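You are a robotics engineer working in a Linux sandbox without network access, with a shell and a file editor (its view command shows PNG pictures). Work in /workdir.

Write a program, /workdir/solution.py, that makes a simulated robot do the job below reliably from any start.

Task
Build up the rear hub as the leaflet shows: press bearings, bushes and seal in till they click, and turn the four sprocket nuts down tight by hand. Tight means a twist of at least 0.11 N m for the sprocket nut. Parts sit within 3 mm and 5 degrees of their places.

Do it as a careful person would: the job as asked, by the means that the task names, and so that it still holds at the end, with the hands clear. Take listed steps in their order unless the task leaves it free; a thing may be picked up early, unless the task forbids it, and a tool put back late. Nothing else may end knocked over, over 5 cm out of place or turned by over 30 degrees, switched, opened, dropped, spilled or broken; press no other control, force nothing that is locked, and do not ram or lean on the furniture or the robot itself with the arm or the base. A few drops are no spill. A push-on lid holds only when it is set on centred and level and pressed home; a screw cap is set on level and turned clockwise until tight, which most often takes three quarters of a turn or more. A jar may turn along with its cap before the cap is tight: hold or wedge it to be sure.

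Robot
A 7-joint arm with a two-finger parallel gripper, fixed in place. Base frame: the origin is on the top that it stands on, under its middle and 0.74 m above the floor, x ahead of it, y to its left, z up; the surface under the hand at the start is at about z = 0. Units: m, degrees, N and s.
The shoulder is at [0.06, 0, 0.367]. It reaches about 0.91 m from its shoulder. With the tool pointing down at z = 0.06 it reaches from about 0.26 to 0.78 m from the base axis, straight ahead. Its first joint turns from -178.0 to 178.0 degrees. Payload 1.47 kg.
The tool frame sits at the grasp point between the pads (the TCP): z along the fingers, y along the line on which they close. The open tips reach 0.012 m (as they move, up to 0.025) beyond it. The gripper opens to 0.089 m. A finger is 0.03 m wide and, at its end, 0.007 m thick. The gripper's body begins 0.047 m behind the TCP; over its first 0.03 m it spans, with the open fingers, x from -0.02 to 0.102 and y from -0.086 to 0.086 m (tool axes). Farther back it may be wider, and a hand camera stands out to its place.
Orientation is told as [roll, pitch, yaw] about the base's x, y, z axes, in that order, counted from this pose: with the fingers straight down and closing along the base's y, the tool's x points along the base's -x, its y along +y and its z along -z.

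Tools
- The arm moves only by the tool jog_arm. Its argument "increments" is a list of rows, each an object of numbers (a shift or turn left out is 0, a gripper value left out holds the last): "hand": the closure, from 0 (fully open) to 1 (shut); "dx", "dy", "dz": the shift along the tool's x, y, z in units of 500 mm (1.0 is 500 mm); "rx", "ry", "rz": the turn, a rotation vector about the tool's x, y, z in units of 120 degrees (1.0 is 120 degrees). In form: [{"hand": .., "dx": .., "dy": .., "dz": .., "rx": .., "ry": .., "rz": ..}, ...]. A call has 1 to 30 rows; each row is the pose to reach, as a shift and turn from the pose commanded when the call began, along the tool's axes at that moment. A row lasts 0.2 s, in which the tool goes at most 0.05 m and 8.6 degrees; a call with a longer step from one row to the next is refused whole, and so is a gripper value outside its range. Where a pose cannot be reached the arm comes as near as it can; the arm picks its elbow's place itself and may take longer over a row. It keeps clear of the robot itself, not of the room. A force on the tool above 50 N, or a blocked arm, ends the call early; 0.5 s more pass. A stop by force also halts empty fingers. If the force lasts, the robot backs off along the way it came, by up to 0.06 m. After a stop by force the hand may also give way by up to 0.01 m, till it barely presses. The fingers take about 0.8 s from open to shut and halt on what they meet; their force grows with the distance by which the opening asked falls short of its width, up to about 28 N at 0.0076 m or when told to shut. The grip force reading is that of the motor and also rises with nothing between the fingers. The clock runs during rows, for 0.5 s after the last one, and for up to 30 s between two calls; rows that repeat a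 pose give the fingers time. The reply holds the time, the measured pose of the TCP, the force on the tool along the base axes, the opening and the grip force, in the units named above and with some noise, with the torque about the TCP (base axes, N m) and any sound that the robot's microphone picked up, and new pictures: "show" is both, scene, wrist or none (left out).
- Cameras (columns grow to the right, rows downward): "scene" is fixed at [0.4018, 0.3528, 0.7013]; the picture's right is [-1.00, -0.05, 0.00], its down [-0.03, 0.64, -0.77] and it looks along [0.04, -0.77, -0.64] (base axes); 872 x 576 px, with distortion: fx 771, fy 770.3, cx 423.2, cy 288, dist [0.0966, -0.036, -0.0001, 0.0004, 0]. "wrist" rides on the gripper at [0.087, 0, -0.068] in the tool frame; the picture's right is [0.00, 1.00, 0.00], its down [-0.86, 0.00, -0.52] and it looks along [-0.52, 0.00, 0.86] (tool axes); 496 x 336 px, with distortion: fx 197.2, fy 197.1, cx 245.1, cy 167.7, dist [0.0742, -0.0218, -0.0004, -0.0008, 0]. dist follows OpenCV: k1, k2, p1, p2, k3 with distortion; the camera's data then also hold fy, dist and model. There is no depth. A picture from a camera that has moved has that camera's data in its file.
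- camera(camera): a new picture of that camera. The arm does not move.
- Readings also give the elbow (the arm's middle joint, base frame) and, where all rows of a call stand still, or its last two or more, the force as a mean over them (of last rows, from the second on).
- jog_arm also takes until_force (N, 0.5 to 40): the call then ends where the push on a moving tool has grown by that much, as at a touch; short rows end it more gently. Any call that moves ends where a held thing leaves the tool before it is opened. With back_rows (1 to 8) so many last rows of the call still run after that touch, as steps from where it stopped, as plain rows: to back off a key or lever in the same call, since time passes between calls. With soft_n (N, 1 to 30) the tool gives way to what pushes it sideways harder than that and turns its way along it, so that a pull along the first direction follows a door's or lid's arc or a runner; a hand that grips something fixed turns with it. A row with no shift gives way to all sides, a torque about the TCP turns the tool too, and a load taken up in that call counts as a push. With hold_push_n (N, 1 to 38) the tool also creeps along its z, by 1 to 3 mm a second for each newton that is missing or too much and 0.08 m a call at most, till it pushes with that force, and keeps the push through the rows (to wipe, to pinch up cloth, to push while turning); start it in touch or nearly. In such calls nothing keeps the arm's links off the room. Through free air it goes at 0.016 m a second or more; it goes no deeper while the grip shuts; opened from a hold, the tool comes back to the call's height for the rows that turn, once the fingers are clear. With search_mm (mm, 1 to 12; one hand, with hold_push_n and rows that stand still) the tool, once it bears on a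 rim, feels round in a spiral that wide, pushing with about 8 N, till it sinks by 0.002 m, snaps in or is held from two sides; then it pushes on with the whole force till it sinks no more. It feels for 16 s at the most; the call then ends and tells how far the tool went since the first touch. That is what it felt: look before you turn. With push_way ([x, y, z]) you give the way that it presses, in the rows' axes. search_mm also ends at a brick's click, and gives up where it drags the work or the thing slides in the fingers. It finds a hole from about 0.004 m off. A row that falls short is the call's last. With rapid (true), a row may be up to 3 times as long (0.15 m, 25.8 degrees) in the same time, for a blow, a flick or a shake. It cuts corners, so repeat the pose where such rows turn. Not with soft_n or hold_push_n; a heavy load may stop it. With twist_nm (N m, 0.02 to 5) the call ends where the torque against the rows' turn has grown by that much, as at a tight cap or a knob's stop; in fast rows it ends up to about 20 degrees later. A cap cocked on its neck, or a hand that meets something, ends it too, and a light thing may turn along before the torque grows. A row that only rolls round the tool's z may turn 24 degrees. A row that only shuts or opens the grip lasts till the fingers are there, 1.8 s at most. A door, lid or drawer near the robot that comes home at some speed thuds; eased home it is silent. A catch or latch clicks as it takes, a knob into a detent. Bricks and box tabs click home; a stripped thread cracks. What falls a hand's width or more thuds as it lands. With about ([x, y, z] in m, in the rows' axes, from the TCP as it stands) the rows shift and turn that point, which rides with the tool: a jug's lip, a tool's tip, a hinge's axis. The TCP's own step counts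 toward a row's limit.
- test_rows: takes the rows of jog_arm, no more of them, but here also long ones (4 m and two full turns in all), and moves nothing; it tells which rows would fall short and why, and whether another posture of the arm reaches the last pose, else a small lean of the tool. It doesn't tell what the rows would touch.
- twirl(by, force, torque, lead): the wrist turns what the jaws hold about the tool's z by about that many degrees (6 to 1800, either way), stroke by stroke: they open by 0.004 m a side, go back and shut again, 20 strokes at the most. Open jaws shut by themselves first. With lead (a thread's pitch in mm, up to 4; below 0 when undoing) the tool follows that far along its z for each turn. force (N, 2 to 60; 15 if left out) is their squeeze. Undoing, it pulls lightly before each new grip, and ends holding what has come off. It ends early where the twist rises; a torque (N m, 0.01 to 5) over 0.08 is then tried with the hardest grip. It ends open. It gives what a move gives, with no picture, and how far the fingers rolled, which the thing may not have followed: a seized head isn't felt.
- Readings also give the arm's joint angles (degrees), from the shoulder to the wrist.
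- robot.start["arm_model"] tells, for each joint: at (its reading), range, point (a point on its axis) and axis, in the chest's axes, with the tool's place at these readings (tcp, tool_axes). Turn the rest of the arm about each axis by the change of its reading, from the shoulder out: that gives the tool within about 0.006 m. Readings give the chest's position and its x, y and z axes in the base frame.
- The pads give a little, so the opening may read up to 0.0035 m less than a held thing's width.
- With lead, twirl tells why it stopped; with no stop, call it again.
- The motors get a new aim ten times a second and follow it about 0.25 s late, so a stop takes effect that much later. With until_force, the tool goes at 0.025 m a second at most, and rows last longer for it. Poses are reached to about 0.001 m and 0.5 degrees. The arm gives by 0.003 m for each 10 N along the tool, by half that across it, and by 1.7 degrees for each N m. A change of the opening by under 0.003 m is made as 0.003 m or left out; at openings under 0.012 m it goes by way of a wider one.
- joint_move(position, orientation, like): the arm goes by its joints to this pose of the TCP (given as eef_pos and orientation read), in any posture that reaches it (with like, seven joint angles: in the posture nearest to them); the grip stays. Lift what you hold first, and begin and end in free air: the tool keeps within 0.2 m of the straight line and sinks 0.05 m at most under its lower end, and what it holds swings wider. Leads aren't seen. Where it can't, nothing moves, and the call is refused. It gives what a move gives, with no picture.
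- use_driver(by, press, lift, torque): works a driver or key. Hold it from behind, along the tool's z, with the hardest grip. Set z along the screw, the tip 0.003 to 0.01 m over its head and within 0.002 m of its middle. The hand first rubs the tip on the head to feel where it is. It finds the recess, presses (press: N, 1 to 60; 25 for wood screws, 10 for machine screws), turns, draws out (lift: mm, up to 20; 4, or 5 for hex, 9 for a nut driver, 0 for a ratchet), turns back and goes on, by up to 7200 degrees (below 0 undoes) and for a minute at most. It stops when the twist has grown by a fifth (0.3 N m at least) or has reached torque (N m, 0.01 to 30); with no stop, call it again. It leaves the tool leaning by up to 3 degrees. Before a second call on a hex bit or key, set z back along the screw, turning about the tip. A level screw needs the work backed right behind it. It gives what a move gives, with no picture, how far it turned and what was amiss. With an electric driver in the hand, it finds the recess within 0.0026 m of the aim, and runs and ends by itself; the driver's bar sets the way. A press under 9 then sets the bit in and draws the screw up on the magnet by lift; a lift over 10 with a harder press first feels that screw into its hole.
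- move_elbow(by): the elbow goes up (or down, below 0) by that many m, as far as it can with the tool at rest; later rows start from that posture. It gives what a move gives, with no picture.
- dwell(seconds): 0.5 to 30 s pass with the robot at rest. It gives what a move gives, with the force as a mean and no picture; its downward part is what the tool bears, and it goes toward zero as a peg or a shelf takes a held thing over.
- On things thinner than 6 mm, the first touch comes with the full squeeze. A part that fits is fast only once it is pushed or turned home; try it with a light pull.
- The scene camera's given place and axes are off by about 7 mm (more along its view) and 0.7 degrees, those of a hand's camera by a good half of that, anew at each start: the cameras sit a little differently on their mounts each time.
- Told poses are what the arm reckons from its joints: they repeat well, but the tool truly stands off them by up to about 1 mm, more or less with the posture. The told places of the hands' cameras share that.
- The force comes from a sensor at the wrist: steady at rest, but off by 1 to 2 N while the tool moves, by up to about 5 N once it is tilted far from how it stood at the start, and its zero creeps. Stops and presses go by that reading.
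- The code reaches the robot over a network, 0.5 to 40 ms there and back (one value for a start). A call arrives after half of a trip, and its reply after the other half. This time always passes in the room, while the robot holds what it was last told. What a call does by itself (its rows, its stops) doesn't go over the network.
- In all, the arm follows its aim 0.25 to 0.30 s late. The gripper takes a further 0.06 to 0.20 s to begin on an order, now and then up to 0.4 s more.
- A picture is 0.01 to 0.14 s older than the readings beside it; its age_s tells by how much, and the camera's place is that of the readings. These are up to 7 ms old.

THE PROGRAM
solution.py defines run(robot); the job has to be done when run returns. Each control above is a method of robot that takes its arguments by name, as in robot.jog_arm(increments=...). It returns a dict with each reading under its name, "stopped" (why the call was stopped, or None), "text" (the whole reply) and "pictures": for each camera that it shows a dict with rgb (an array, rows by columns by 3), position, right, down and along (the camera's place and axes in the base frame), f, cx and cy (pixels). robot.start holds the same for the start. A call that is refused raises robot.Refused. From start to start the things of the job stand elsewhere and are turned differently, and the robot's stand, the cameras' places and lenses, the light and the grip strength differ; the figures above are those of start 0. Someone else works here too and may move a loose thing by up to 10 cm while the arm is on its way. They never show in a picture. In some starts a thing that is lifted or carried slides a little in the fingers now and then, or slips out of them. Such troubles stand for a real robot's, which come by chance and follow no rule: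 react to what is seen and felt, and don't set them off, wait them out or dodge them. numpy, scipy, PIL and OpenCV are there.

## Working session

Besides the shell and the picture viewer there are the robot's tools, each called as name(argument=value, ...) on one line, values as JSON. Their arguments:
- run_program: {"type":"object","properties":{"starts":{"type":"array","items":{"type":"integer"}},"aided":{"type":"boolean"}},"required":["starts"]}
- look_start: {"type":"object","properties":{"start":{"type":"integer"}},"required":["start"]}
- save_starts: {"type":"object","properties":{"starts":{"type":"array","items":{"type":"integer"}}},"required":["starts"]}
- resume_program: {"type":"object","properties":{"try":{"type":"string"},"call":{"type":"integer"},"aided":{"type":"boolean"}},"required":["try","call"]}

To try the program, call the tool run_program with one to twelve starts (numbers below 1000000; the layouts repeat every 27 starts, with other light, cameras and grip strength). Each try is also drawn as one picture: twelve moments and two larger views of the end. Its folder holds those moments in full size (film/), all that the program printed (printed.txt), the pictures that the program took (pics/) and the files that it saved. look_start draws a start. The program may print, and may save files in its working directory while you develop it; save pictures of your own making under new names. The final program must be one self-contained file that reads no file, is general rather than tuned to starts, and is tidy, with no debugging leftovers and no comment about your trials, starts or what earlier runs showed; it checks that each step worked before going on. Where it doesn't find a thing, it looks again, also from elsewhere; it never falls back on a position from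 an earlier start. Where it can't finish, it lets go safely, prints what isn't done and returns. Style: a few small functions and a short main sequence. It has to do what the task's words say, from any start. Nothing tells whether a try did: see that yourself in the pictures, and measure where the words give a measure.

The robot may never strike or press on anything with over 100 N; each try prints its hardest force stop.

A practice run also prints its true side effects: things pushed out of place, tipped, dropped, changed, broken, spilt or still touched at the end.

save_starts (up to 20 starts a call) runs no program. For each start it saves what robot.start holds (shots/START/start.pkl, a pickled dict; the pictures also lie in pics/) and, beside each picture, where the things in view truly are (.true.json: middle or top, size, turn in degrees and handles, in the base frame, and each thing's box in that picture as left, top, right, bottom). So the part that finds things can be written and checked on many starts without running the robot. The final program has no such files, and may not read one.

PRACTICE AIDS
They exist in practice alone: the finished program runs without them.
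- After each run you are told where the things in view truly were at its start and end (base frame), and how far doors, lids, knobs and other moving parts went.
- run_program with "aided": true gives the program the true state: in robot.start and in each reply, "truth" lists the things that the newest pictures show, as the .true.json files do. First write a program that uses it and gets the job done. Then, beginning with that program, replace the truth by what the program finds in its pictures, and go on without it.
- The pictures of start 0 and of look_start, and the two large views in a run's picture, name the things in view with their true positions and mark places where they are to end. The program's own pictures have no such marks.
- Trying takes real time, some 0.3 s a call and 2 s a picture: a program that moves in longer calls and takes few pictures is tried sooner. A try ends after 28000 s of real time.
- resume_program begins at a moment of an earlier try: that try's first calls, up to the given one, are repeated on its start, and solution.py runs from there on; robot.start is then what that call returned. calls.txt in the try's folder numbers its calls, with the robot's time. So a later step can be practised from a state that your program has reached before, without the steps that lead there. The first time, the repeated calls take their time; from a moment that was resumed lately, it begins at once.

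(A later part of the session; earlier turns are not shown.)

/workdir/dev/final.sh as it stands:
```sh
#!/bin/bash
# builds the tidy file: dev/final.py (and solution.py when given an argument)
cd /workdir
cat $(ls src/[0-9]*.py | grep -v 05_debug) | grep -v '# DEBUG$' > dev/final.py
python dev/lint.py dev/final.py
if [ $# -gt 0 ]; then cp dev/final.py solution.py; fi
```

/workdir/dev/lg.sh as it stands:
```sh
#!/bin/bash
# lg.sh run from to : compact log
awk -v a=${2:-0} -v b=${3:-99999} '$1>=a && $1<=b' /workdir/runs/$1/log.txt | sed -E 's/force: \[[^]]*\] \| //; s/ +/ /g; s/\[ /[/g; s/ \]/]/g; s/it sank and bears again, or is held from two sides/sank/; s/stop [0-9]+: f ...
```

```bash
cd /workdir; cat src/35_arm.py src/45_eyes.py src/28_hand.py
```

```text
# ---------------------------------------------------------------- the arm

DOWN = np.diag([-1.0, 1.0, -1.0])


class Pose(namedtuple('Pose', 'p R')):
    """The TCP's place and the tool's axes."""

    def shifted(self, shift):
        return Pose(self.p + shift, self.R)

    def back(self, distance):
        return self.shifted(-distance * self.R[:, 2])

    def world(self, points):
        return points @ self.R.T + self.p

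    def local(self, points):
        return (points - self.p) @ self.R


def tool_axes(facing, tilt=0):
    """The camera's side points to this bearing, and the fingers lean that way from straight down."""
    return turn(Z, facing + 180) @ DOWN @ turn(Y, tilt)


class Arm:
    """The robot's controls in terms of poses in the base frame."""

    def __init__(self, robot, bench):
        self.robot, self.bench, self.load, self.sounds = robot, bench, None, Counter()
        model, chest = robot.start['arm_model'], np.array(robot.start['chest position'])
        self.home, self.limits = np.array(model['at']), np.array(model['range'])
        self.pivots, self.axles = np.array(model['point']) + chest, unit(np.array(model['axis']))
        self.tool = Pose(np.array(model['tcp']) + chest, np.array(model['tool_axes']).T)
        self.note(robot.start)

    def note(self, reply, aim=None):
        """Takes in the readings, and the pose that is now commanded if the call went through."""
        self.reply, self.width, self.joints = reply, reply['width'], np.array(reply['joint angles'])
        self.pose = Pose(np.array(reply['eef_pos']),
                         Rotation.from_euler('xyz', reply['orientation'], degrees=True).as_matrix() @ DOWN)
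        self.aim = aim if aim and not reply['stopped'] else self.pose
        self.sounds.update(str(reply.get('heard')).split(', '))
        if reply.get('heard'): log('HEARD', reply['heard'])  # DEBUG

    @property
    def tips(self):
        """The height of the fingertips when they point straight down."""
        return self.pose.p[2] - tip_reach(self.width)

    def forward(self, joints):
        """The tool's pose, and a point on each joint's axis and its direction."""
        whole, shift, pivots, axles = np.eye(3), np.zeros(3), [], []
        for pivot, axle, spin in zip(self.pivots, self.axles, turn(self.axles, (joints - self.home)[:, None])):
            pivots.append(whole @ pivot + shift)
            axles.append(whole @ axle)
            shift, whole = shift + whole @ (pivot - spin @ pivot), whole @ spin
        return Pose(whole @ self.tool.p + shift, whole @ self.tool.R), np.array(pivots), np.array(axles)

    def solve(self, pose):
        """Joint angles in an easy posture for this pose, or None."""
        ahead = outward(pose.back(0.15).p)
        joints = np.array([ahead, 20, 0, 115, 0, 45, wrap(ahead - bearing(pose.R[:, 1]) - 90)])
        ease = np.array([1, 1, 0.3, 1, 0.8, 1, 1])
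        for _ in range(30):
            now, pivots, axles = self.forward(joints)
            error = np.r_[pose.p - now.p, 0.3 * Rotation.from_matrix(pose.R @ now.R.T).as_rotvec()]
            if error @ error < 1e-7:
                easy = joints[1] > -36 and 30 < joints[3] < 176 and np.all(np.abs(joints[[2, 4, 6]]) < [45, 115, 165])
                return joints if easy else None
            slopes = np.r_[np.cross(axles, now.p - pivots).T, 0.3 * axles.T] * ease
            step = slopes.T @ np.linalg.solve(slopes @ slopes.T + (1e-5 + 0.1 * error @ error) * np.eye(6), error)
            joints = np.clip(joints + np.degrees(ease * step), *(self.limits + [3, -3]).T)
        return None

    def room(self, joints, hand, but=None):
        """The least clearance of the forearm, the gripper's body and these points of the hand."""
        pose, pivots, _ = self.forward(joints)
        forearm = np.r_[np.linspace(pivots[3], pivots[5], 6), np.linspace(pivots[5], pose.back(0.27).p, 3)]
        points = np.concatenate([forearm, pose.world(BODY_SHAPE), pose.world(hand)])
        margins = np.repeat([0.055, 0.004, 0], [len(forearm), len(BODY_SHAPE), len(hand)])
        return (self.bench.clearance(points, but) - margins).min()

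    def hand(self):
        return np.concatenate([*finger_shape(self.width), *([] if self.load is None else [self.load])])

    def fits(self, pose, hand, margin, but=None):
        """Whether the arm reaches this pose with so much room."""
        if self.bench.clearance(pose.world(hand), but).min() < margin:
            return False
        joints = self.solve(pose)
        return joints is not None and self.room(joints, hand, but) >= margin - 0.001

    def raised(self, pose, height):
        """A reachable pose over this one, at least so high."""
        inward = heading(outward(pose.p)) * np.sign(0.45 - gap(pose.p, SHOULDER))
        above = (pose.shifted(max(height - pose.p[2], 0) * Z + pull * inward) for pull in np.arange(0, 0.13, 0.02))
        return next((p for p in above if self.solve(p) is not None), None)

    def is_clear(self, route, margin):
        """Whether there is so much room all along a route, except just where it begins and ends."""
        hand = self.hand()
        path = np.concatenate([np.linspace(start, end, int(np.abs(end - start).max() / 3) + 6)
                               for start, end in zip(route, route[1:])])
        rooms = np.array([self.room(joints, hand) for joints in path])
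        leeway = [rooms[end] - 0.002 + 0.001 * np.abs(path - path[end]).max(1) for end in (0, -1)]
        return np.all(rooms >= np.minimum(margin, np.minimum(*leeway)))

    def travel(self, goal):
        """Goes to a pose by the joints, as high on the way as it takes to pass everything."""
        ahead = outward(goal.p)
        detour = Pose(SHOULDER + 0.42 * heading(ahead) + 0.24 * Z, tool_axes(ahead))
        for by_way_of, margin, height in product(([], [detour]), (0.02, 0.005), (0, 0.12, 0.16, 0.2, 0.25, 0.32)):
            up, down = ([self.raised(end, height)] if end.p[2] < height - 0.01 else [] for end in (self.pose, goal))
            stops = up + by_way_of + down + [goal]
            route = [None if stop is None else self.solve(stop) for stop in stops]
            if all(joints is not None for joints in route) and self.is_clear([self.joints] + route, margin):
                try:
                    for stop, joints in zip(stops, route):
                        self.swing(stop, joints)
                    return
                except self.robot.Refused as refusal:
                    log('refused', refusal, stop.p, joints)  # DEBUG
                    continue
        raise Blocked('there is no clear way for the arm')

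    def swing(self, pose, joints):
        angles = Rotation.from_matrix(pose.R @ DOWN).as_euler('xyz', degrees=True)
        self.note(self.robot.joint_move(position=pose.p.tolist(), orientation=angles.tolist(), like=joints.tolist()),
                  pose)
        if np.abs(self.joints - joints).max() > 8 or self.reply['stopped']: log('posture', joints, self.joints, self.reply['stopped'])  # DEBUG
        self.check_load()
        if np.linalg.norm(self.pose.p - pose.p) > 0.02:
            raise Lost('the arm was stopped on its way')

    def move(self, pose, step=0.025, **options):
        """Goes straight to a nearby pose; tells how far short of it the tool stopped."""
        shift = self.aim.local(pose.p)
        spin = Rotation.from_matrix(self.aim.R.T @ pose.R).as_rotvec(degrees=True)
        count = int(min(30, 1 + max(np.linalg.norm(shift) / step, np.linalg.norm(spin) / 8)))
        rows = [dict(zip(('dx', 'dy', 'dz', 'rx', 'ry', 'rz'), (np.r_[shift / 0.5, spin / 120] * share).tolist()))
                for share in np.arange(1, count + 1) / count]
        self.note(self.robot.jog_arm(increments=rows, **options), pose)
        if self.reply['stopped'] and not options: log('stopped', self.reply['stopped'])  # DEBUG
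        self.check_load()
        return np.linalg.norm(pose.p - self.pose.p)

    def feel(self, pose, force, step=0.005):
        """Goes gently toward a pose till the tool meets this force."""
        return self.move(pose, step, until_force=force)

    def search(self, force, reach):
        """Feels round for the hole under what is held, and pushes it in."""
        self.note(self.robot.jog_arm(increments=[{}] * 2, hold_push_n=force, search_mm=reach / MM,
                                     push_way=(-self.pose.R[2]).tolist()))
        self.check_load()

    def grip(self, width):
        self.load = None
        self.note(self.robot.jog_arm(increments=[{'hand': float(np.clip(1 - width / OPEN, 0, 1))}] * 2), self.aim)

    def hold(self, points):
        """Notes that the fingers now carry the thing that these points (tool frame) lie on."""
        self.load, self.held_width, self.held_force = points, self.width, self.reply['finger_force']

    def check_load(self):
        if self.load is not None and (self.width < 0.6 * self.held_width or 'left the tool' in str(self.reply['stopped'])
                                      or self.reply['finger_force'] < 0.4 * self.held_force):
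            log('lost load', self.width, self.reply['finger_force'], self.pose.p, self.reply['text'][-300:])  # DEBUG
            self.load = None
            raise Lost('the part slipped in the fingers')

    def lift(self, height):
        """Lifts what is held straight up, after sliding it out from under the robot's stand if need be."""
        hand, start = self.hand(), self.pose.shifted(0.009 * Z)
        slides = [0 * Z] + [far * heading(way) for far in (0.02, 0.04, 0.06, 0.08, 0.1) for way in range(0, 360, 20)]
        floor = min(0.004, self.bench.clearance(start.world(hand)).min() - 0.001)

        def is_free(slide):
            path = np.r_[np.linspace(0 * Z, slide, 5), np.linspace(slide, slide + height * Z, 8)]
            return all(self.bench.clearance(start.world(hand) + shift).min() > floor for shift in path)

        slide = next(filter(is_free, slides), 0 * Z)
        if slide.any():
            self.move(start)
            self.move(start.shifted(slide), step=0.012)
        self.move(self.raised(start.shifted(slide), start.p[2] + height) or start.shifted(slide + height * Z), step=0.012)


# ---------------------------------------------------------------- looking

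def look_alikes(kind, kinds):
    return [other for other in kinds if other is kind or {other.look, kind.look} <= {'black', 'steel'}]


class Eyes:
    """Takes pictures with the wrist camera and keeps the bench up to date."""

    def __init__(self, arm):
        self.arm, self.bench, self.mount = arm, arm.bench, np.zeros(6)

    def view(self):
        """A picture from where the hand is, less what the hand and its load cover."""
        arm = self.arm
        reply = arm.robot.camera(camera='wrist')
        TRUTH[0] = reply.get('truth') or []; keep(reply['pictures']['wrist'], arm)  # DEBUG
        view = View(reply['pictures']['wrist'], self.mount)
        shapes = [finger[i:i + 30] for finger in finger_shape(arm.width) for i in range(0, len(finger) - 15, 15)]
        shapes += [block(0.03, 0.045, [0.045, 0.06])] + ([] if arm.load is None else [arm.load])
        view.blank(covered(view, [arm.pose.world(shape) for shape in shapes]))
        return view

    def evidence(self, view, known=()):
        """What a picture shows beside the large things and these known parts."""
        drums = [d for piece in self.bench.pieces for d in piece.drums()] + [drum(0.02 * (X + Y), 0.135, 0, 0.06)]
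        shapes = [drum_points(d) for d in drums] + [grid(*np.linspace(STAND_LOW, STAND_HIGH, 12).T)]
        board, hidden = self.bench.board, covered(view, shapes) | (view.shown == 0)
        evidence = Evidence(view, board, look_maps(view, board, hidden), hidden)
        if known:
            evidence.forget(covered(view, [drum_points(drum_of(part)) for part in known], 0))
        return evidence

    def look(self, target, side=Z, distance=0.24, but=None):
        """A picture of a spot, from as near to this side as the arm can get a clear sight."""
        arm, hand, tried = self.arm, self.arm.hand(), []
        for pose in viewpoints(target, side, distance):
            if len(tried) < 3 and all(np.linalg.norm(pose.p - place) > 0.06 for place in tried):
                sight = np.linspace(pose.world(CAMERA), target, 12)[:-2]
                if self.bench.clearance(sight, but).min() > 0.005 and arm.fits(pose, hand, 0.03):
                    tried.append(pose.p)
                    with suppress(Blocked):
                        arm.travel(pose)
                        return self.view()
        raise Blocked('the camera cannot be brought to a spot')

    def look_round(self, target, ways, distance, but):
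        """Pictures of a spot from several sides."""
        views = []
        for way in ways:
            with suppress(Blocked):
                views.append(self.look(target, Z + 0.65 * heading(outward(target) + way), distance, but))
        return views

    def scan(self, row):
        """Pictures all along the board, at this distance from its middle line."""
        targets = self.bench.board.world(grid(np.linspace(-0.3, 0.36, 6), [row], [BOARD_TOP]))
        views = []
        for target in sorted(targets, key=lambda t: gap(t, min(targets[[0, -1]], key=partial(gap, self.arm.pose.p)))):
            with suppress(Blocked):
                views.append(self.look(target, Z + 0.25 * heading(outward(target)), 0.26))
        return views

    def first_sight_of_hub(self):
        hub = self.bench.hub
        for shift in (0, 0.08, -0.08):
            target = hub.top + shift * self.bench.board.axes[:, 0]
            view = self.look(target, Z + 0.6 * heading(outward(target)), 0.23, hub)
            match, frame, mount = find_hub_roughly(view, target)
            log('hub roughly', match, frame.pose, mount)  # DEBUG
            if match > 0.45:
                hub.frame, self.mount = frame, mount
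                return view
        raise Trouble('the hub is not in sight')

    def get_bearings(self):
        """Calibrates the wrist camera on the hub and the board, and finds everything."""
        bench, hub = self.bench, self.bench.hub
        self.arm.grip(0)
        hub_views = [self.first_sight_of_hub()]
        for swing in (110, -110):
            axes = tool_axes(outward(hub.top) + swing)
            self.arm.travel(Pose(hub.top - axes @ (CAMERA + 0.16 * SIGHT), axes))
            hub_views.append(self.view())
        views = self.scan(FRONT_ROW)
        frame, board, self.mount = calibrate(hub_views, views, hub.frame, bench.board, self.mount)
        log('calibrated', frame.pose, board.pose, self.mount)  # DEBUG
        bench.lay_out(board)
        bench.hub.frame = frame
        self.locate(bench.sprocket)
        self.locate(bench.carrier)
        self.take_stock(views)

    def take_stock(self, views):
        """Finds the loose small parts in these pictures; those seen before are taken to be the same way up."""
        bench = self.bench
        spots = bench.board.world(grid(steps(0.48, 0.003), steps(0.24, 0.003) - 0.08, [0]))
        spots = spots[np.maximum(STAND_LOW - spots, spots - STAND_HIGH)[:, :2].max(1) > 0]
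        found, known = find_parts([self.evidence(view) for view in views], bench.kinds_left(), spots), bench.parts
        tops = [tumbled_top(bench.board, part) for part in found]
        moves = np.array([[gap(new.centre, old.centre) + 9 * (new.kind != old.kind) for old in known] for new in found])
        for i, j in zip(*linear_sum_assignment(np.sqrt(moves.reshape(len(found), len(known))))):
            if moves[i, j] < 0.6:
                tops[i] = known[j].clue + found[i].centre - known[j].centre
        bench.parts = [with_top(part, top) for part, top in zip(found, tops)]
        for part in self.bench.parts: log('  ', brief(part))  # DEBUG

    def survey(self, *rows):
        self.arm.grip(0)
        self.take_stock([view for row in rows for view in self.scan(row)])

    def confirm(self, piece):
        """Whether a picture from here shows a large thing about where it was; notes its exact place."""
        frame = piece.frame
        match, found = find_outline([self.view()], piece.outline, frame.origin, 0.01, frame.yaw + steps(6, 3))
        log('confirm', pname(piece), match, (found.pose - frame.pose) * [1e3, 1e3, 1], 'yaw', found.yaw, true_near(found.origin, pname(piece)))  # DEBUG
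        if match > GOOD_MATCH:
            piece.frame = found
        return match > GOOD_MATCH

    def locate(self, piece):
        """Whether a large thing stands level near where it was, seen from several sides if need be; notes its place."""
        frame, ahead = piece.frame, outward(piece.top)
        for lean, way in ((0.3, 0), (0.5, 90), (0.5, -90), (0.5, 180)):
            with suppress(Blocked):
                view = self.look(piece.top, Z + lean * heading(ahead + way), 0.21, piece)
                match, found = find_outline([view], piece.outline, frame.origin, 0.12, frame.yaw + steps(45, 5))
                log('locate', pname(piece), match, (found.pose - frame.pose) * [1e3, 1e3, 1], 'yaw', found.yaw, true_near(found.origin, pname(piece)))  # DEBUG
                if match > GOOD_MATCH:
                    piece.frame = found
                    return True
        return False

    def refit(self, part, views):
        """The part as these pictures show it, or None where they do not; notes it on the bench."""
        self.bench.forget(part)
        evidence = [self.evidence(view, self.bench.parts) for view in views]
        seen = fit_part(evidence, look_alikes(part.kind, self.bench.kinds_left()), part.centre)
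        if seen:
            seen = with_top(centred(seen, views[-1]) if stands(seen) else seen, part.clue)
        log('refit', len(views), brief(seen), seen and ((seen.centre - part.centre) * 1e3).round(1), true_near((seen or part).centre))  # DEBUG
        self.bench.parts.append(seen or part)
        return seen

    def find_fallen(self, kind, target, distance, spots):
        """A part at any lean, seen from all round, less the hub's own small features; also gives the pictures."""
        board, hub = self.bench.board, self.bench.hub
        self.arm.grip(0)
        views = self.look_round(target, (0, 100, -100, 180), distance, hub)
        if len(views) < 2:
            raise Lost('the camera cannot be brought round a spot')
        features = [drum_points(drum(hub.frame.world(place), radius, top - 0.013, top))
                    for place, radius, top in hub.bulk if radius < 0.015]
        evidence = []
        for view in views:
            hidden = covered(view, features, 1) | ~covered(view, [spots], round(kind.height / 2 / MM))
            evidence.append(Evidence(view, board, plain_maps(view, board), hidden | (view.shown == 0)))
        part = fit_freely(evidence, kind, spots)
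        log('fallen', brief(part), true_near(part.centre))  # DEBUG
        return part, views

    def search_hub(self, kind):
        """Looks for a small part that has dropped on the hub."""
        hub, reach = self.bench.hub, steps(0.072, 0.004)
        spots = grid(reach, reach, steps(0.02, 0.004))
        part, _ = self.find_fallen(kind, hub.top, 0.2, hub.top + spots[gap(spots, CENTRE) < 0.07])
        if part.score > 0.2 and gap(part.centre, hub.top) < 0.08 and part.centre[2] > HUB_TOP - 0.015:
            self.bench.parts.append(with_top(part, Z))

    def search_board(self, piece):
        """Looks for the carrier or the sprocket, however it has come to lie."""
        bench, kind = self.bench, piece.kind
        spots = bench.board.world(grid(steps(0.32, 0.01), steps(0.15, 0.01), steps(0.06, 0.01) + 0.08))
        target = (piece.top + bench.hub.top) / 2
        for distance in (0.32, 0.27):
            bench.parts = [part for part in bench.parts if part.kind is not kind]
            part, views = self.find_fallen(kind, target, distance, spots)
            target = part.centre
        part, yaw = fit_edges(views, piece.outline - piece.middle * Z, with_top(part, Z))
        log('edges', brief(part), 'yaw', yaw, true_near(part.centre, pname(piece)))  # DEBUG
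        if part.score < 0.3:
            raise Lost(f'the {kind.name} is not in sight')
        piece.frame = Frame(*part.centre[:2], yaw)
        bench.parts.append(part)
        return part


# ---------------------------------------------------------------- the hand's shape

OPEN = 0.0888
CAMERA = np.array([0.087, 0, -0.068])
SIGHT = np.array([-0.517, 0, 0.856])


def tip_reach(width):
    """How far the fingertips stand out beyond the TCP at this opening."""
    return np.sqrt(0.055 ** 2 - (width / 2 - 0.0089) ** 2) - 0.030


def finger_shape(width):
    """Points on the two fingers and their links, in the tool's frame."""
    points = [(x * half, width / 2 + y * thick, tip_reach(width) - back)
              for back, half, thick in ((0, 0.015, 0.007), (0.008, 0.015, 0.007), (0.016, 0.015, 0.008),
                                        (0.026, 0.015, 0.010), (0.036, 0.016, 0.018), (0.046, 0.017, 0.029),
                                        (0.055, 0.017, 0.042), (0.07, 0.017, 0.042))
              for x in (-1, -0.5, 0, 0.5, 1) for y in (0, 0.5, 1)]
    return np.array([points, np.multiply(points, [1, -1, 1])])


def block(half_x, half_y, backs, x=0.0):
    return grid(x + np.linspace(-half_x, half_x, 4), np.linspace(-half_y, half_y, 5), -np.array(backs))


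BODY_SHAPE = np.concatenate([block(0.02, 0.038, [0.047]), block(0.03, 0.045, [0.077, 0.1]),
                             block(0.038, 0.045, [0.125, 0.15, 0.18, 0.21]), block(0.045, 0.05, [0.24, 0.28, 0.31]),
                             block(0.016, 0.016, [0.057, 0.097], x=0.088),
                             block(0.011, 0.018, [0.085, 0.106, 0.128], x=-0.049)])
```

```bash
cd /workdir; W=190 dev/lg.sh 037_start116 770 960 | grep -v -E "refused|posture" | head -70
```

```text
 771.4 grasp [0. 0. 0.025] facing -0.0 tilt 0.0 0.0314 None
 774.3 refit 1 sprocket nut [0.4645 -0.4046 0.0235] tilt 0 to 0 score 0.89 [0.8 0.5 0.] [true et nut off [1.5 0.4 -0.5] tilt 0 yaw -38.0]
 779.0 closed w 0.0192 27.9 [0.0, 0.9, 0.7]
 783.0 confirm rear hub 0.8036 [0.2177 -0.083 0.4247] yaw 45.235 [true ar hub off [0.9 -0.8 -56.] tilt 0 yaw -46.0]
 789.7 lowered sprocket nut sunk 4.0204 F
 791.1 on, short -0.2204 F
 793.0 == 14 axle collar call 481
 793.0 grasp [0. 0. 0.0268] facing 0.0 tilt 0.0 0.041 None
 799.8 refit 1 axle collar [0.3465 -0.3447 0.03] tilt 0 to 0 score 0.54 [0.7 -1. 0.] [true collar off [0.5 -0.7 0.] tilt 0 yaw -19.0]
 804.6 closed w 0.0281 27.8 [0.1, 0.6, 0.5]
 808.5 HEARD thud
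 808.5 lost load 0.0 16.0 [0.4306 -0.2422 0.1972] angles: [-39.1, 6.4, 5.9, 132.8, -1.1, 41.0, 1.1]
 808.5 AGAIN the part slipped in the fingers
 809.4 shut 0.0 15.7
 819.4 axle collar [0.409 -0.2823 0.03] tilt 0 to 0 score 0.31
 819.4 grasp [-0.009 -0. 0.0218] facing -105.0 tilt 0.0 0.041 0
 829.5 refit 1 axle collar [0.4175 -0.2776 0.032] tilt 90 to 11 score 0.29 [8.5 4.7 2.] [true collar off [9.5 6.4 2.] tilt 0 yaw 7.0]
 829.5 AGAIN the fingers cannot get at the part
 848.2 axle collar [0.408 -0.2826 0.03] tilt 0 to 0 score 0.31
 848.2 grasp [-0.009 -0. 0.0218] facing -105.0 tilt 0.0 0.041 0
 857.4 refit 1 axle collar [0.418 -0.2778 0.032] tilt 90 to 24 score 0.31 [10. 4.8 2.] [true collar off [10. 6.2 2.] tilt 0 yaw 7.0]
 857.4 AGAIN the fingers cannot get at the part
 875.7 axle collar [0.409 -0.2821 0.03] tilt 0 to 0 score 0.29
 875.7 grasp [0.006 -0. 0.0233] facing 75.0 tilt 20.0 0.041 20
 886.6 refit 1 axle collar [0.4081 -0.2831 0.03] tilt 0 to 0 score 0.55 [-0.9 -1.1 0.] [true collar off [0.1 0.9 0.] tilt 0 yaw 7.0]
 891.1 closed w 0.0281 28.2 [0.8, 1.0, 0.7]
 898.0 stood down axle collar [0.4637 -0.4051 0.03] tilt 0 to -0 score 1.00 early -0.0002 w 0.0281
 900.7 grasp [0. 0. 0.0268] facing -0.0 tilt 0.0 0.041 None
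 904.9 refit 1 axle collar [0.4644 -0.4048 0.03] tilt 0 to 0 score 0.54 [0.7 0.4 0.] [true collar off [1.4 0.2 0.] tilt 0 yaw -74.0]
 909.6 closed w 0.0281 28.1 [0.6, 1.0, 0.5]
 913.7 confirm rear hub 0.8542 [-0.3329 0.2883 1.3973] yaw 46.6323 [true ar hub off [0.6 -0.5 -56.] tilt 0 yaw -46.0]
 919.9 lowered axle collar sunk 2.8832 force: [0.4, 0.9, -0.6]
 922.3 on, short 0.2168 F
 929.6 touch off 0.1 F
 930.9 press 10 0.1361 F
```

```bash
cd /workdir; W=170 dev/lg.sh 037_start119 225 300 | grep -v -E "refused|posture" | head -40; dev/final.sh
```

```text
 225.8 lowered drive bush sunk 2.7258 force: [0.2, 0.8, -0.2]
 228.6 on, short 0.2742 F
 235.4 touch off 1.3 F
 237.9 HEARD snap
 237.9 press 34 0.0949 heard: snap | F
 238.7 == 5 drive bush call 160
 238.7 grasp [-0.006 0. 0.0204] facing -0.0 tilt 40.0 0.0376 35
 249.2 refit 1 drive bush [0.7124 0.5303 0.01] tilt 0 to 0 score 1.04 [17. 7.1 0.] [true e bush off [-7.6 -1.7 -1.] tilt 2 yaw 31.0]
 249.2 grasp [-0.006 0. 0.0204] facing 0.0 tilt 40.0 0.0376 35
 256.2 refit 1 None None [true e bush off [-53.6 -20.7 0.] tilt 0 yaw 36.0]
 256.2 AGAIN the drive bush is not where it was
 266.0 blue bearing [0.5074 0.473 0.025] tilt 0 to 0 score 0.43
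 266.0 dust seal [0.5812 0.5783 0.0187] tilt 42 to 47 score 0.66
 266.0 axle collar [0.4223 0.1531 0.014] tilt 90 to -40 score 0.92
 266.0 sprocket nut [0.4798 0.2186 0.0055] tilt 180 to -180 score 1.41
 266.0 sprocket nut [0.3113 0.0645 0.0092] tilt 90 to -41 score 0.80
 266.0 drive bush [0.7661 0.5528 0.01] tilt 0 to 0 score 1.12
 266.0 sprocket nut [0.2979 0.1313 0.0235] tilt 0 to 0 score 1.15
 266.0 sprocket nut [0.3672 0.1451 0.0235] tilt 0 to 0 score 0.86
 266.0 AGAIN the fingers cannot get at the part
 298.4 blue bearing [0.5072 0.4732 0.025] tilt 0 to 0 score 0.42
 298.4 dust seal [0.5811 0.5778 0.0187] tilt 42 to 45 score 0.66
 298.4 axle collar [0.4225 0.1531 0.014] tilt 90 to -40 score 0.91
 298.4 sprocket nut [0.4798 0.2186 0.0055] tilt 180 to -180 score 1.41
 298.4 sprocket nut [0.311 0.0648 0.0092] tilt 90 to -41 score 0.78
 298.4 drive bush [0.765 0.5532 0.01] tilt 0 to 0 score 1.17
 298.4 sprocket nut [0.2982 0.1313 0.0235] tilt 0 to 0 score 1.12
 298.4 sprocket nut [0.3675 0.1451 0.0235] tilt 0 to 0 score 0.87
 298.4 AGAIN the fingers cannot get at the part
long 483 121
long 538 121
long 859 121
long 1025 121
long 1044 122
long 1743 122
1863 lines
```

```bash
cd /workdir; for n in 483 538 859 1025 1044 1743; do sed -n ${n}p dev/final.py; done; echo; cat src/10_geometry.py src/20_view.py
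```

```text
    return outline, arc(-half, half, 9, kind.radius, 0.5), arc(0 * half, 2 * np.pi, 15, kind.bore, 0.5), face_shows[:, 0]
        return sample(self.maps[part.kind.look], self.view.project(outline + 0.005 * unit(outline - part.centre))).mean()
                                + 0.1 * np.abs(self.board.local(spots)[:, 1] + 0.07) + (np.minimum(room, stand) < 0.01))]
        if self.load is not None and (self.width < 0.6 * self.held_width or 'left the tool' in str(self.reply['stopped'])
        self.move(self.raised(start.shifted(slide), start.p[2] + height) or start.shifted(slide + height * Z), step=0.012)
        """Feels a face between the studs, and presses where it is above this height, till two sides in a row are down."""

# ---------------------------------------------------------------- geometry

def unit(v):
    return v / np.linalg.norm(v, axis=-1, keepdims=True)


def turn(axis, angle):
    return Rotation.from_rotvec(np.multiply(axis, angle), degrees=True).as_matrix()


def heading(angle):
    a = np.radians(angle)
    return np.stack([np.cos(a), np.sin(a), 0 * a], -1)


def bearing(v):
    return np.degrees(np.arctan2(v[1], v[0]))


def wrap(angle, period=360):
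    return (angle + period / 2) % period - period / 2


def at_height(p, z):
    return np.array([p[0], p[1], z])


def gap(p, q):
    """Distance on the level."""
    return np.linalg.norm(np.asarray(p)[..., :2] - np.asarray(q)[..., :2], axis=-1)


def grid(*axes):
    return np.stack(np.meshgrid(*axes, indexing='ij'), -1).reshape(-1, len(axes))


def steps(reach, step):
    return np.arange(-round(reach / step), round(reach / step) + 1) * step


class Frame:
    """A place on the table with a turn about the vertical."""

    def __init__(self, x, y, yaw):
        self.pose, self.origin, self.yaw = np.array([x, y, yaw]), np.array([x, y, 0.0]), yaw
        self.axes = turn(Z, yaw)

    def world(self, local):
        return np.asarray(local) @ self.axes.T + self.origin

    def local(self, world):
        return (np.asarray(world) - self.origin) @ self.axes

    def relate(self, pose):
        return Pose(self.local(pose.p), self.axes.T @ pose.R)

    def carry(self, pose):
        return Pose(self.world(pose.p), self.axes @ pose.R)


def off_board(board, points):
    """Level distance from the board's outline, below 0 over the board."""
    return (np.abs(board.local(points)[..., :2]) - BOARD_HALF).max(-1)


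def floor_under(board, points):
    return np.where(off_board(board, points) < 0, BOARD_TOP, 0.0)


# An outline is an array of points on edges, with a second array a little further along them.

def circles(*specs):
    """Level circles, each given as (radius, z) or, four times round, as (radius, z, pitch radius)."""
    rings = []
    for radius, z, *pitch in specs:
        angles = np.linspace(0, 360, int(12 + 900 * radius), endpoint=False)
        ring = radius * heading(np.stack([angles, angles + 1])) + z * Z
        rings += [ring + pitch[0] * heading(45 + 90 * i) for i in range(4)] if pitch else [ring]
    return np.concatenate(rings, 1)


def board_outline():
    corners = np.c_[BOARD_HALF * [[1, 1], [-1, 1], [-1, -1], [1, -1]], [BOARD_TOP] * 4]
    share = np.linspace(0.02, 0.98, 40)[:, None] + np.array([0, 0.002])[:, None, None]
    return np.concatenate([a + share * (b - a) for a, b in zip(corners, np.roll(corners, -1, 0))], 1)


POCKETS, STUDS = (radius * heading(45 + 90 * np.arange(4)) for radius in (POCKET_CIRCLE, STUD_CIRCLE))
BOARD_OUTLINE = board_outline()
HUB_OUTLINE = circles((0.0261, 0.093), (0.0212, 0.093), (0.0629, 0.0912), (0.0598, 0.0912),
                      (0.0168, 0.093, POCKET_CIRCLE), (0.0135, 0.093, POCKET_CIRCLE))
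CARRIER_OUTLINE = circles((0.064, 0.047), (0.029, 0.057), (0.0239, 0.057), (0.004, 0.067, STUD_CIRCLE))
SPROCKET_OUTLINE = circles((0.0297, 0.038), (0.0053, 0.038, STUD_CIRCLE))
MOUNTED_OUTLINE = CARRIER_OUTLINE + CARRIER_RISE * Z
WHEEL_OUTLINE = circles((0.0295, SPROCKET_TOP), (0.0237, BOSS_TOP), (0.0137, BOSS_TOP),
                        (0.004, STUD_TOP, STUD_CIRCLE), (0.0053, SPROCKET_TOP, STUD_CIRCLE))


# ---------------------------------------------------------------- pictures

def sample(image, pixels, order=1):
    """The picture's values at pixels given as column + i * row; 0 outside it."""
    return map_coordinates(image, [pixels.imag, pixels.real], order=order, prefilter=False)


class View:
    """A picture and the camera that took it."""

    def __init__(self, picture, mount=np.zeros(6)):
        self.rgb = np.asarray(picture['rgb'], np.float32)
        self.lens = np.array([[picture['f'], 0, picture['cx']],
                              [0, picture.get('fy', picture['f']), picture['cy']], [0, 0, 1]])
        self.dist = np.array(picture.get('dist', np.zeros(5)), float)
        axes = np.c_[picture['right'], picture['down'], picture['along']]
        self.told = np.array(picture['position']), Rotation.from_matrix(axes).as_matrix()
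        self.remount(mount)
        self.tone = np.sqrt(self.rgb + 4)
        smooth = cv2.GaussianBlur(self.tone, (0, 0), 0.6)
        slope = np.gradient(smooth, axis=1) + 1j * np.gradient(smooth, axis=0)
        self.edges = (slope ** 2).sum(2) / ((np.abs(slope) ** 2).sum(2) + 0.35 ** 2)
        self.shown = np.ones(self.edges.shape)

    def blank(self, mask):
        """Leaves out the pixels that the hand covers."""
        self.edges[mask] = self.shown[mask] = 0

    def remount(self, mount):
        """Corrects the told place by a shift (mm) and a turn in the camera's axes."""
        place, axes = self.told
        self.place, self.axes = place + axes @ mount[:3] * MM, axes @ turn(mount[3:], 1)

    def project(self, points):
        p = (points - self.place) @ self.axes
        ray = (p[..., 0] + 1j * p[..., 1]) / np.maximum(p[..., 2], 0.01)
        square = np.minimum(ray.real ** 2 + ray.imag ** 2, 3)
        ray = ray * (1 + square * (self.dist[0] + square * self.dist[1]))
        (fx, _, cx), (_, fy, cy) = self.lens[:2]
        return cx + fx * ray.real + 1j * (cy + fy * ray.imag)

    def colours(self, points):
        pixels = self.project(points)
        return np.stack([sample(self.rgb[..., c], pixels) for c in range(3)], -1)

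    def edge_match(self, pixels, along):
        """How well the picture's edges run through these pixels in these directions, -1 to 1."""
        return -(sample(self.edges, pixels) * np.conj(along) / (along + 1e-9)).real

    def nearest_edges(self, outline, reach):
        """The strongest edge within reach (pixels) of each point: its pixel, the normal, and if found."""
        pixels, ahead = self.project(outline)
        normal = 1j * (ahead - pixels) / np.abs(ahead - pixels + 1e-9)
        offsets = steps(reach + 0.75, 0.25)
        across = pixels[:, None] + normal[:, None] * offsets
        profile = np.stack([sample(self.tone[..., c], across, 3) for c in range(3)], -1)
        contrast = np.linalg.norm(profile[:, 4:] - profile[:, :-4], axis=2)
        peak = contrast.argmax(1)
        inner = np.clip(peak, 1, contrast.shape[1] - 2)
        a, b, c = (contrast[np.arange(len(peak)), inner + i] for i in (-1, 0, 1))
        shift = offsets[inner + 2] + 0.125 * (a - c) / (a - 2 * b + c - 1e-9)
        clear = sample(self.shown, across).min(1) > 0.99
        return pixels + shift * normal, normal, (peak == inner) & (b > 0.25) & clear


def outline_match(views, outline, poses):
    """The mean edge match of an outline for each pose (x, y, yaw)."""
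    scores = np.zeros(len(poses))
    for yaw in np.unique(poses[:, 2]):
        chosen = np.flatnonzero(poses[:, 2] == yaw)
        for batch in np.array_split(chosen, len(chosen) // 1000 + 1):
            points = (outline @ turn(Z, yaw).T)[:, None] + (poses[batch] * [1, 1, 0])[:, None]
            for view in views:
                pixels, ahead = view.project(points)
                scores[batch] += view.edge_match(pixels, ahead - pixels).mean(1) / len(views)
    return scores


def edge_errors(views, outline, frames, reach):
    """Finds the edges near each view's own frame; gives their misfit as a function of a common pose."""
    seen = [view.nearest_edges(frame.world(outline), reach) for view, frame in zip(views, frames)]

    def errors(pose):
        points = Frame(*pose).world(outline[0])
        return np.concatenate([((view.project(points) - edge) * np.conj(normal)).real[found]
                               for view, (edge, normal, found) in zip(views, seen)])
    return errors


def best_fit(errors, first, scale):
    """Robust least squares, held lightly to the first guess."""
    x = np.zeros(len(first))
    for loss in ('soft_l1', 'cauchy'):
        x = least_squares(lambda x: np.r_[errors(first + x * scale), 0.02 * x], x,
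                          loss=loss, f_scale=0.4, ftol=1e-5).x
    return first + x * scale


def snap(views, outline, frame):
    for reach in (2.5, 1.5, 1.2):
        frame = Frame(*best_fit(edge_errors(views, outline, [frame] * len(views), reach), frame.pose, [MM, MM, 1]))
    return frame


def find_outline(views, outline, centre, reach, yaws=steps(45, 5)[1:]):
    """Searches round a centre for a thing with fourfold symmetry; gives the match and its frame."""
    spots = grid(steps(reach, 0.002), steps(reach, 0.002), [0]) + at_height(centre, 0)
    round_middle = np.abs(gap(outline[0], Z) - gap(outline[1], Z)) < 1e-9
    spots = spots[np.argsort(-outline_match(views, outline[:, round_middle][:, ::2], spots))[:40]]
    poses = np.concatenate([spots + [0, 0, yaw] for yaw in yaws])
    frame = snap(views, outline, Frame(*poses[outline_match(views, outline, poses).argmax()]))
    seen = np.mean([sample(view.shown, view.project(frame.world(outline[0]))) for view in views])
    return outline_match(views, outline, frame.pose[None])[0] / max(seen, 0.5), frame


def find_hub_roughly(view, centre):
    """Finds the hub before the camera is calibrated; gives the match, its frame and a first mount."""
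    trials = []
    for shift in steps(15, 5):
        mount = np.r_[Z * shift, 0, 0, 0]
        view.remount(mount)
        trials.append((*find_outline([view], HUB_OUTLINE, centre, 0.11), mount))
    return max(trials, key=lambda trial: trial[0])


def fit_board(views, board):
    """Refines the board's frame by its edges in the wrist camera's views."""
    for reach_x, reach_y, step in ((0, 0.04, 0.002), (0.08, 0.002, 0.002), (0.004, 0.004, 0.001)):
        spots = board.world(grid(steps(reach_x, step), steps(reach_y, step), [0]))
        yaws = board.yaw + (steps(3, 0.5) if reach_y > 0.01 else steps(0.25, 0.25))
        poses = np.concatenate([spots + [0, 0, yaw] for yaw in yaws])
        board = Frame(*poses[outline_match(views, BOARD_OUTLINE, poses).argmax()])
    return snap(views, BOARD_OUTLINE, board)


def calibrate(hub_views, board_views, hub, board, mount):
    """Fits the hub's and the board's frames and the wrist camera's mount to all views at once."""
    views = hub_views + board_views

    def errors(x):
        for view in views:
            view.remount(x[6:])
        small_turn = np.repeat(0.2 * x[9:], 100)    # seen from above, the camera's turn and the hub's look alike
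        return np.concatenate([small_turn, *(term(pose) for term, pose in zip(terms, (x[:3], x[3:6])))])

    for view in views:
        view.remount(mount)
    hubs = [find_outline([view], HUB_OUTLINE, hub.origin, 0.016, hub.yaw + steps(3, 3))[1] for view in hub_views]
    for stage, reach in enumerate((2, 1.5, 4, 3, 2, 1.2)):
        terms = [edge_errors(hub_views, HUB_OUTLINE, hubs, min(reach, 2))]
        if stage >= 2:
            board = fit_board(views, board) if stage == 2 else board
            terms.append(edge_errors(views, BOARD_OUTLINE, [board] * len(views), reach))
        x = best_fit(errors, np.r_[hub.pose, board.pose, mount], [MM, MM, 1] * 2 + [1] * 6)
        errors(x)
        hub, board, mount = Frame(*x[:3]), Frame(*x[3:6]), x[6:]
        hubs = [hub] * len(hub_views)
    return hub, board, mount


def tint(rgb):
    """Redness and blueness, which do not change with the amount of light."""
    return np.log((rgb[..., ::2] + 4) / (rgb[..., 1:2] + 4))


def find_board(view):
    """The board in the scene picture, with x toward the carrier and y toward the leaflet."""
    tints = tint(view.rgb).reshape(-1, 2)
    table = np.median(tints[tints[:, 0] < np.percentile(tints[:, 0], 5) + 0.08], 0)

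    def wood_and_table(points):
        red, blue = np.moveaxis(tint(view.colours(points)) - table, -1, 0)
        return (red > 0.2) & (np.abs(red - blue - 0.41) < 0.12), np.hypot(red, blue) < 0.12

    cell, axis = 0.005, steps(1.1, 0.005)
    spots = grid(axis, axis, [BOARD_TOP]).reshape(len(axis), len(axis), 3)
    masks = np.float32(wood_and_table(spots))
    size = tuple(int(n) for n in 2 * BOARD_HALF[::-1] // cell // 2 * 2 + 1)
    fits = []
    for yaw in range(0, 180, 2):
        spin = cv2.getRotationMatrix2D((len(axis) // 2,) * 2, -yaw, 1)
        wood, green = (cv2.warpAffine(mask, spin, mask.shape) for mask in masks)
        score = cv2.blur(wood - green, size) * (cv2.blur(green, (size[0] + 12, size[1] + 12))
                                                - cv2.blur(green, size)).clip(0)
        best = np.unravel_index(score.argmax(), score.shape)
        fits.append((score.max(), *(turn(Z, yaw) @ spots[best])[:2], yaw))
    score, x, y, yaw = max(fits)
    back_row = grid(steps(0.28, 0.01), steps(0.04, 0.01) + 0.06, [0.05])
    either_way = Frame(x, y, yaw), Frame(x, y, yaw + 180)
    return min(either_way, key=lambda b: wood_and_table(b.world(back_row))[0].mean()) if score > 0.04 else None
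```

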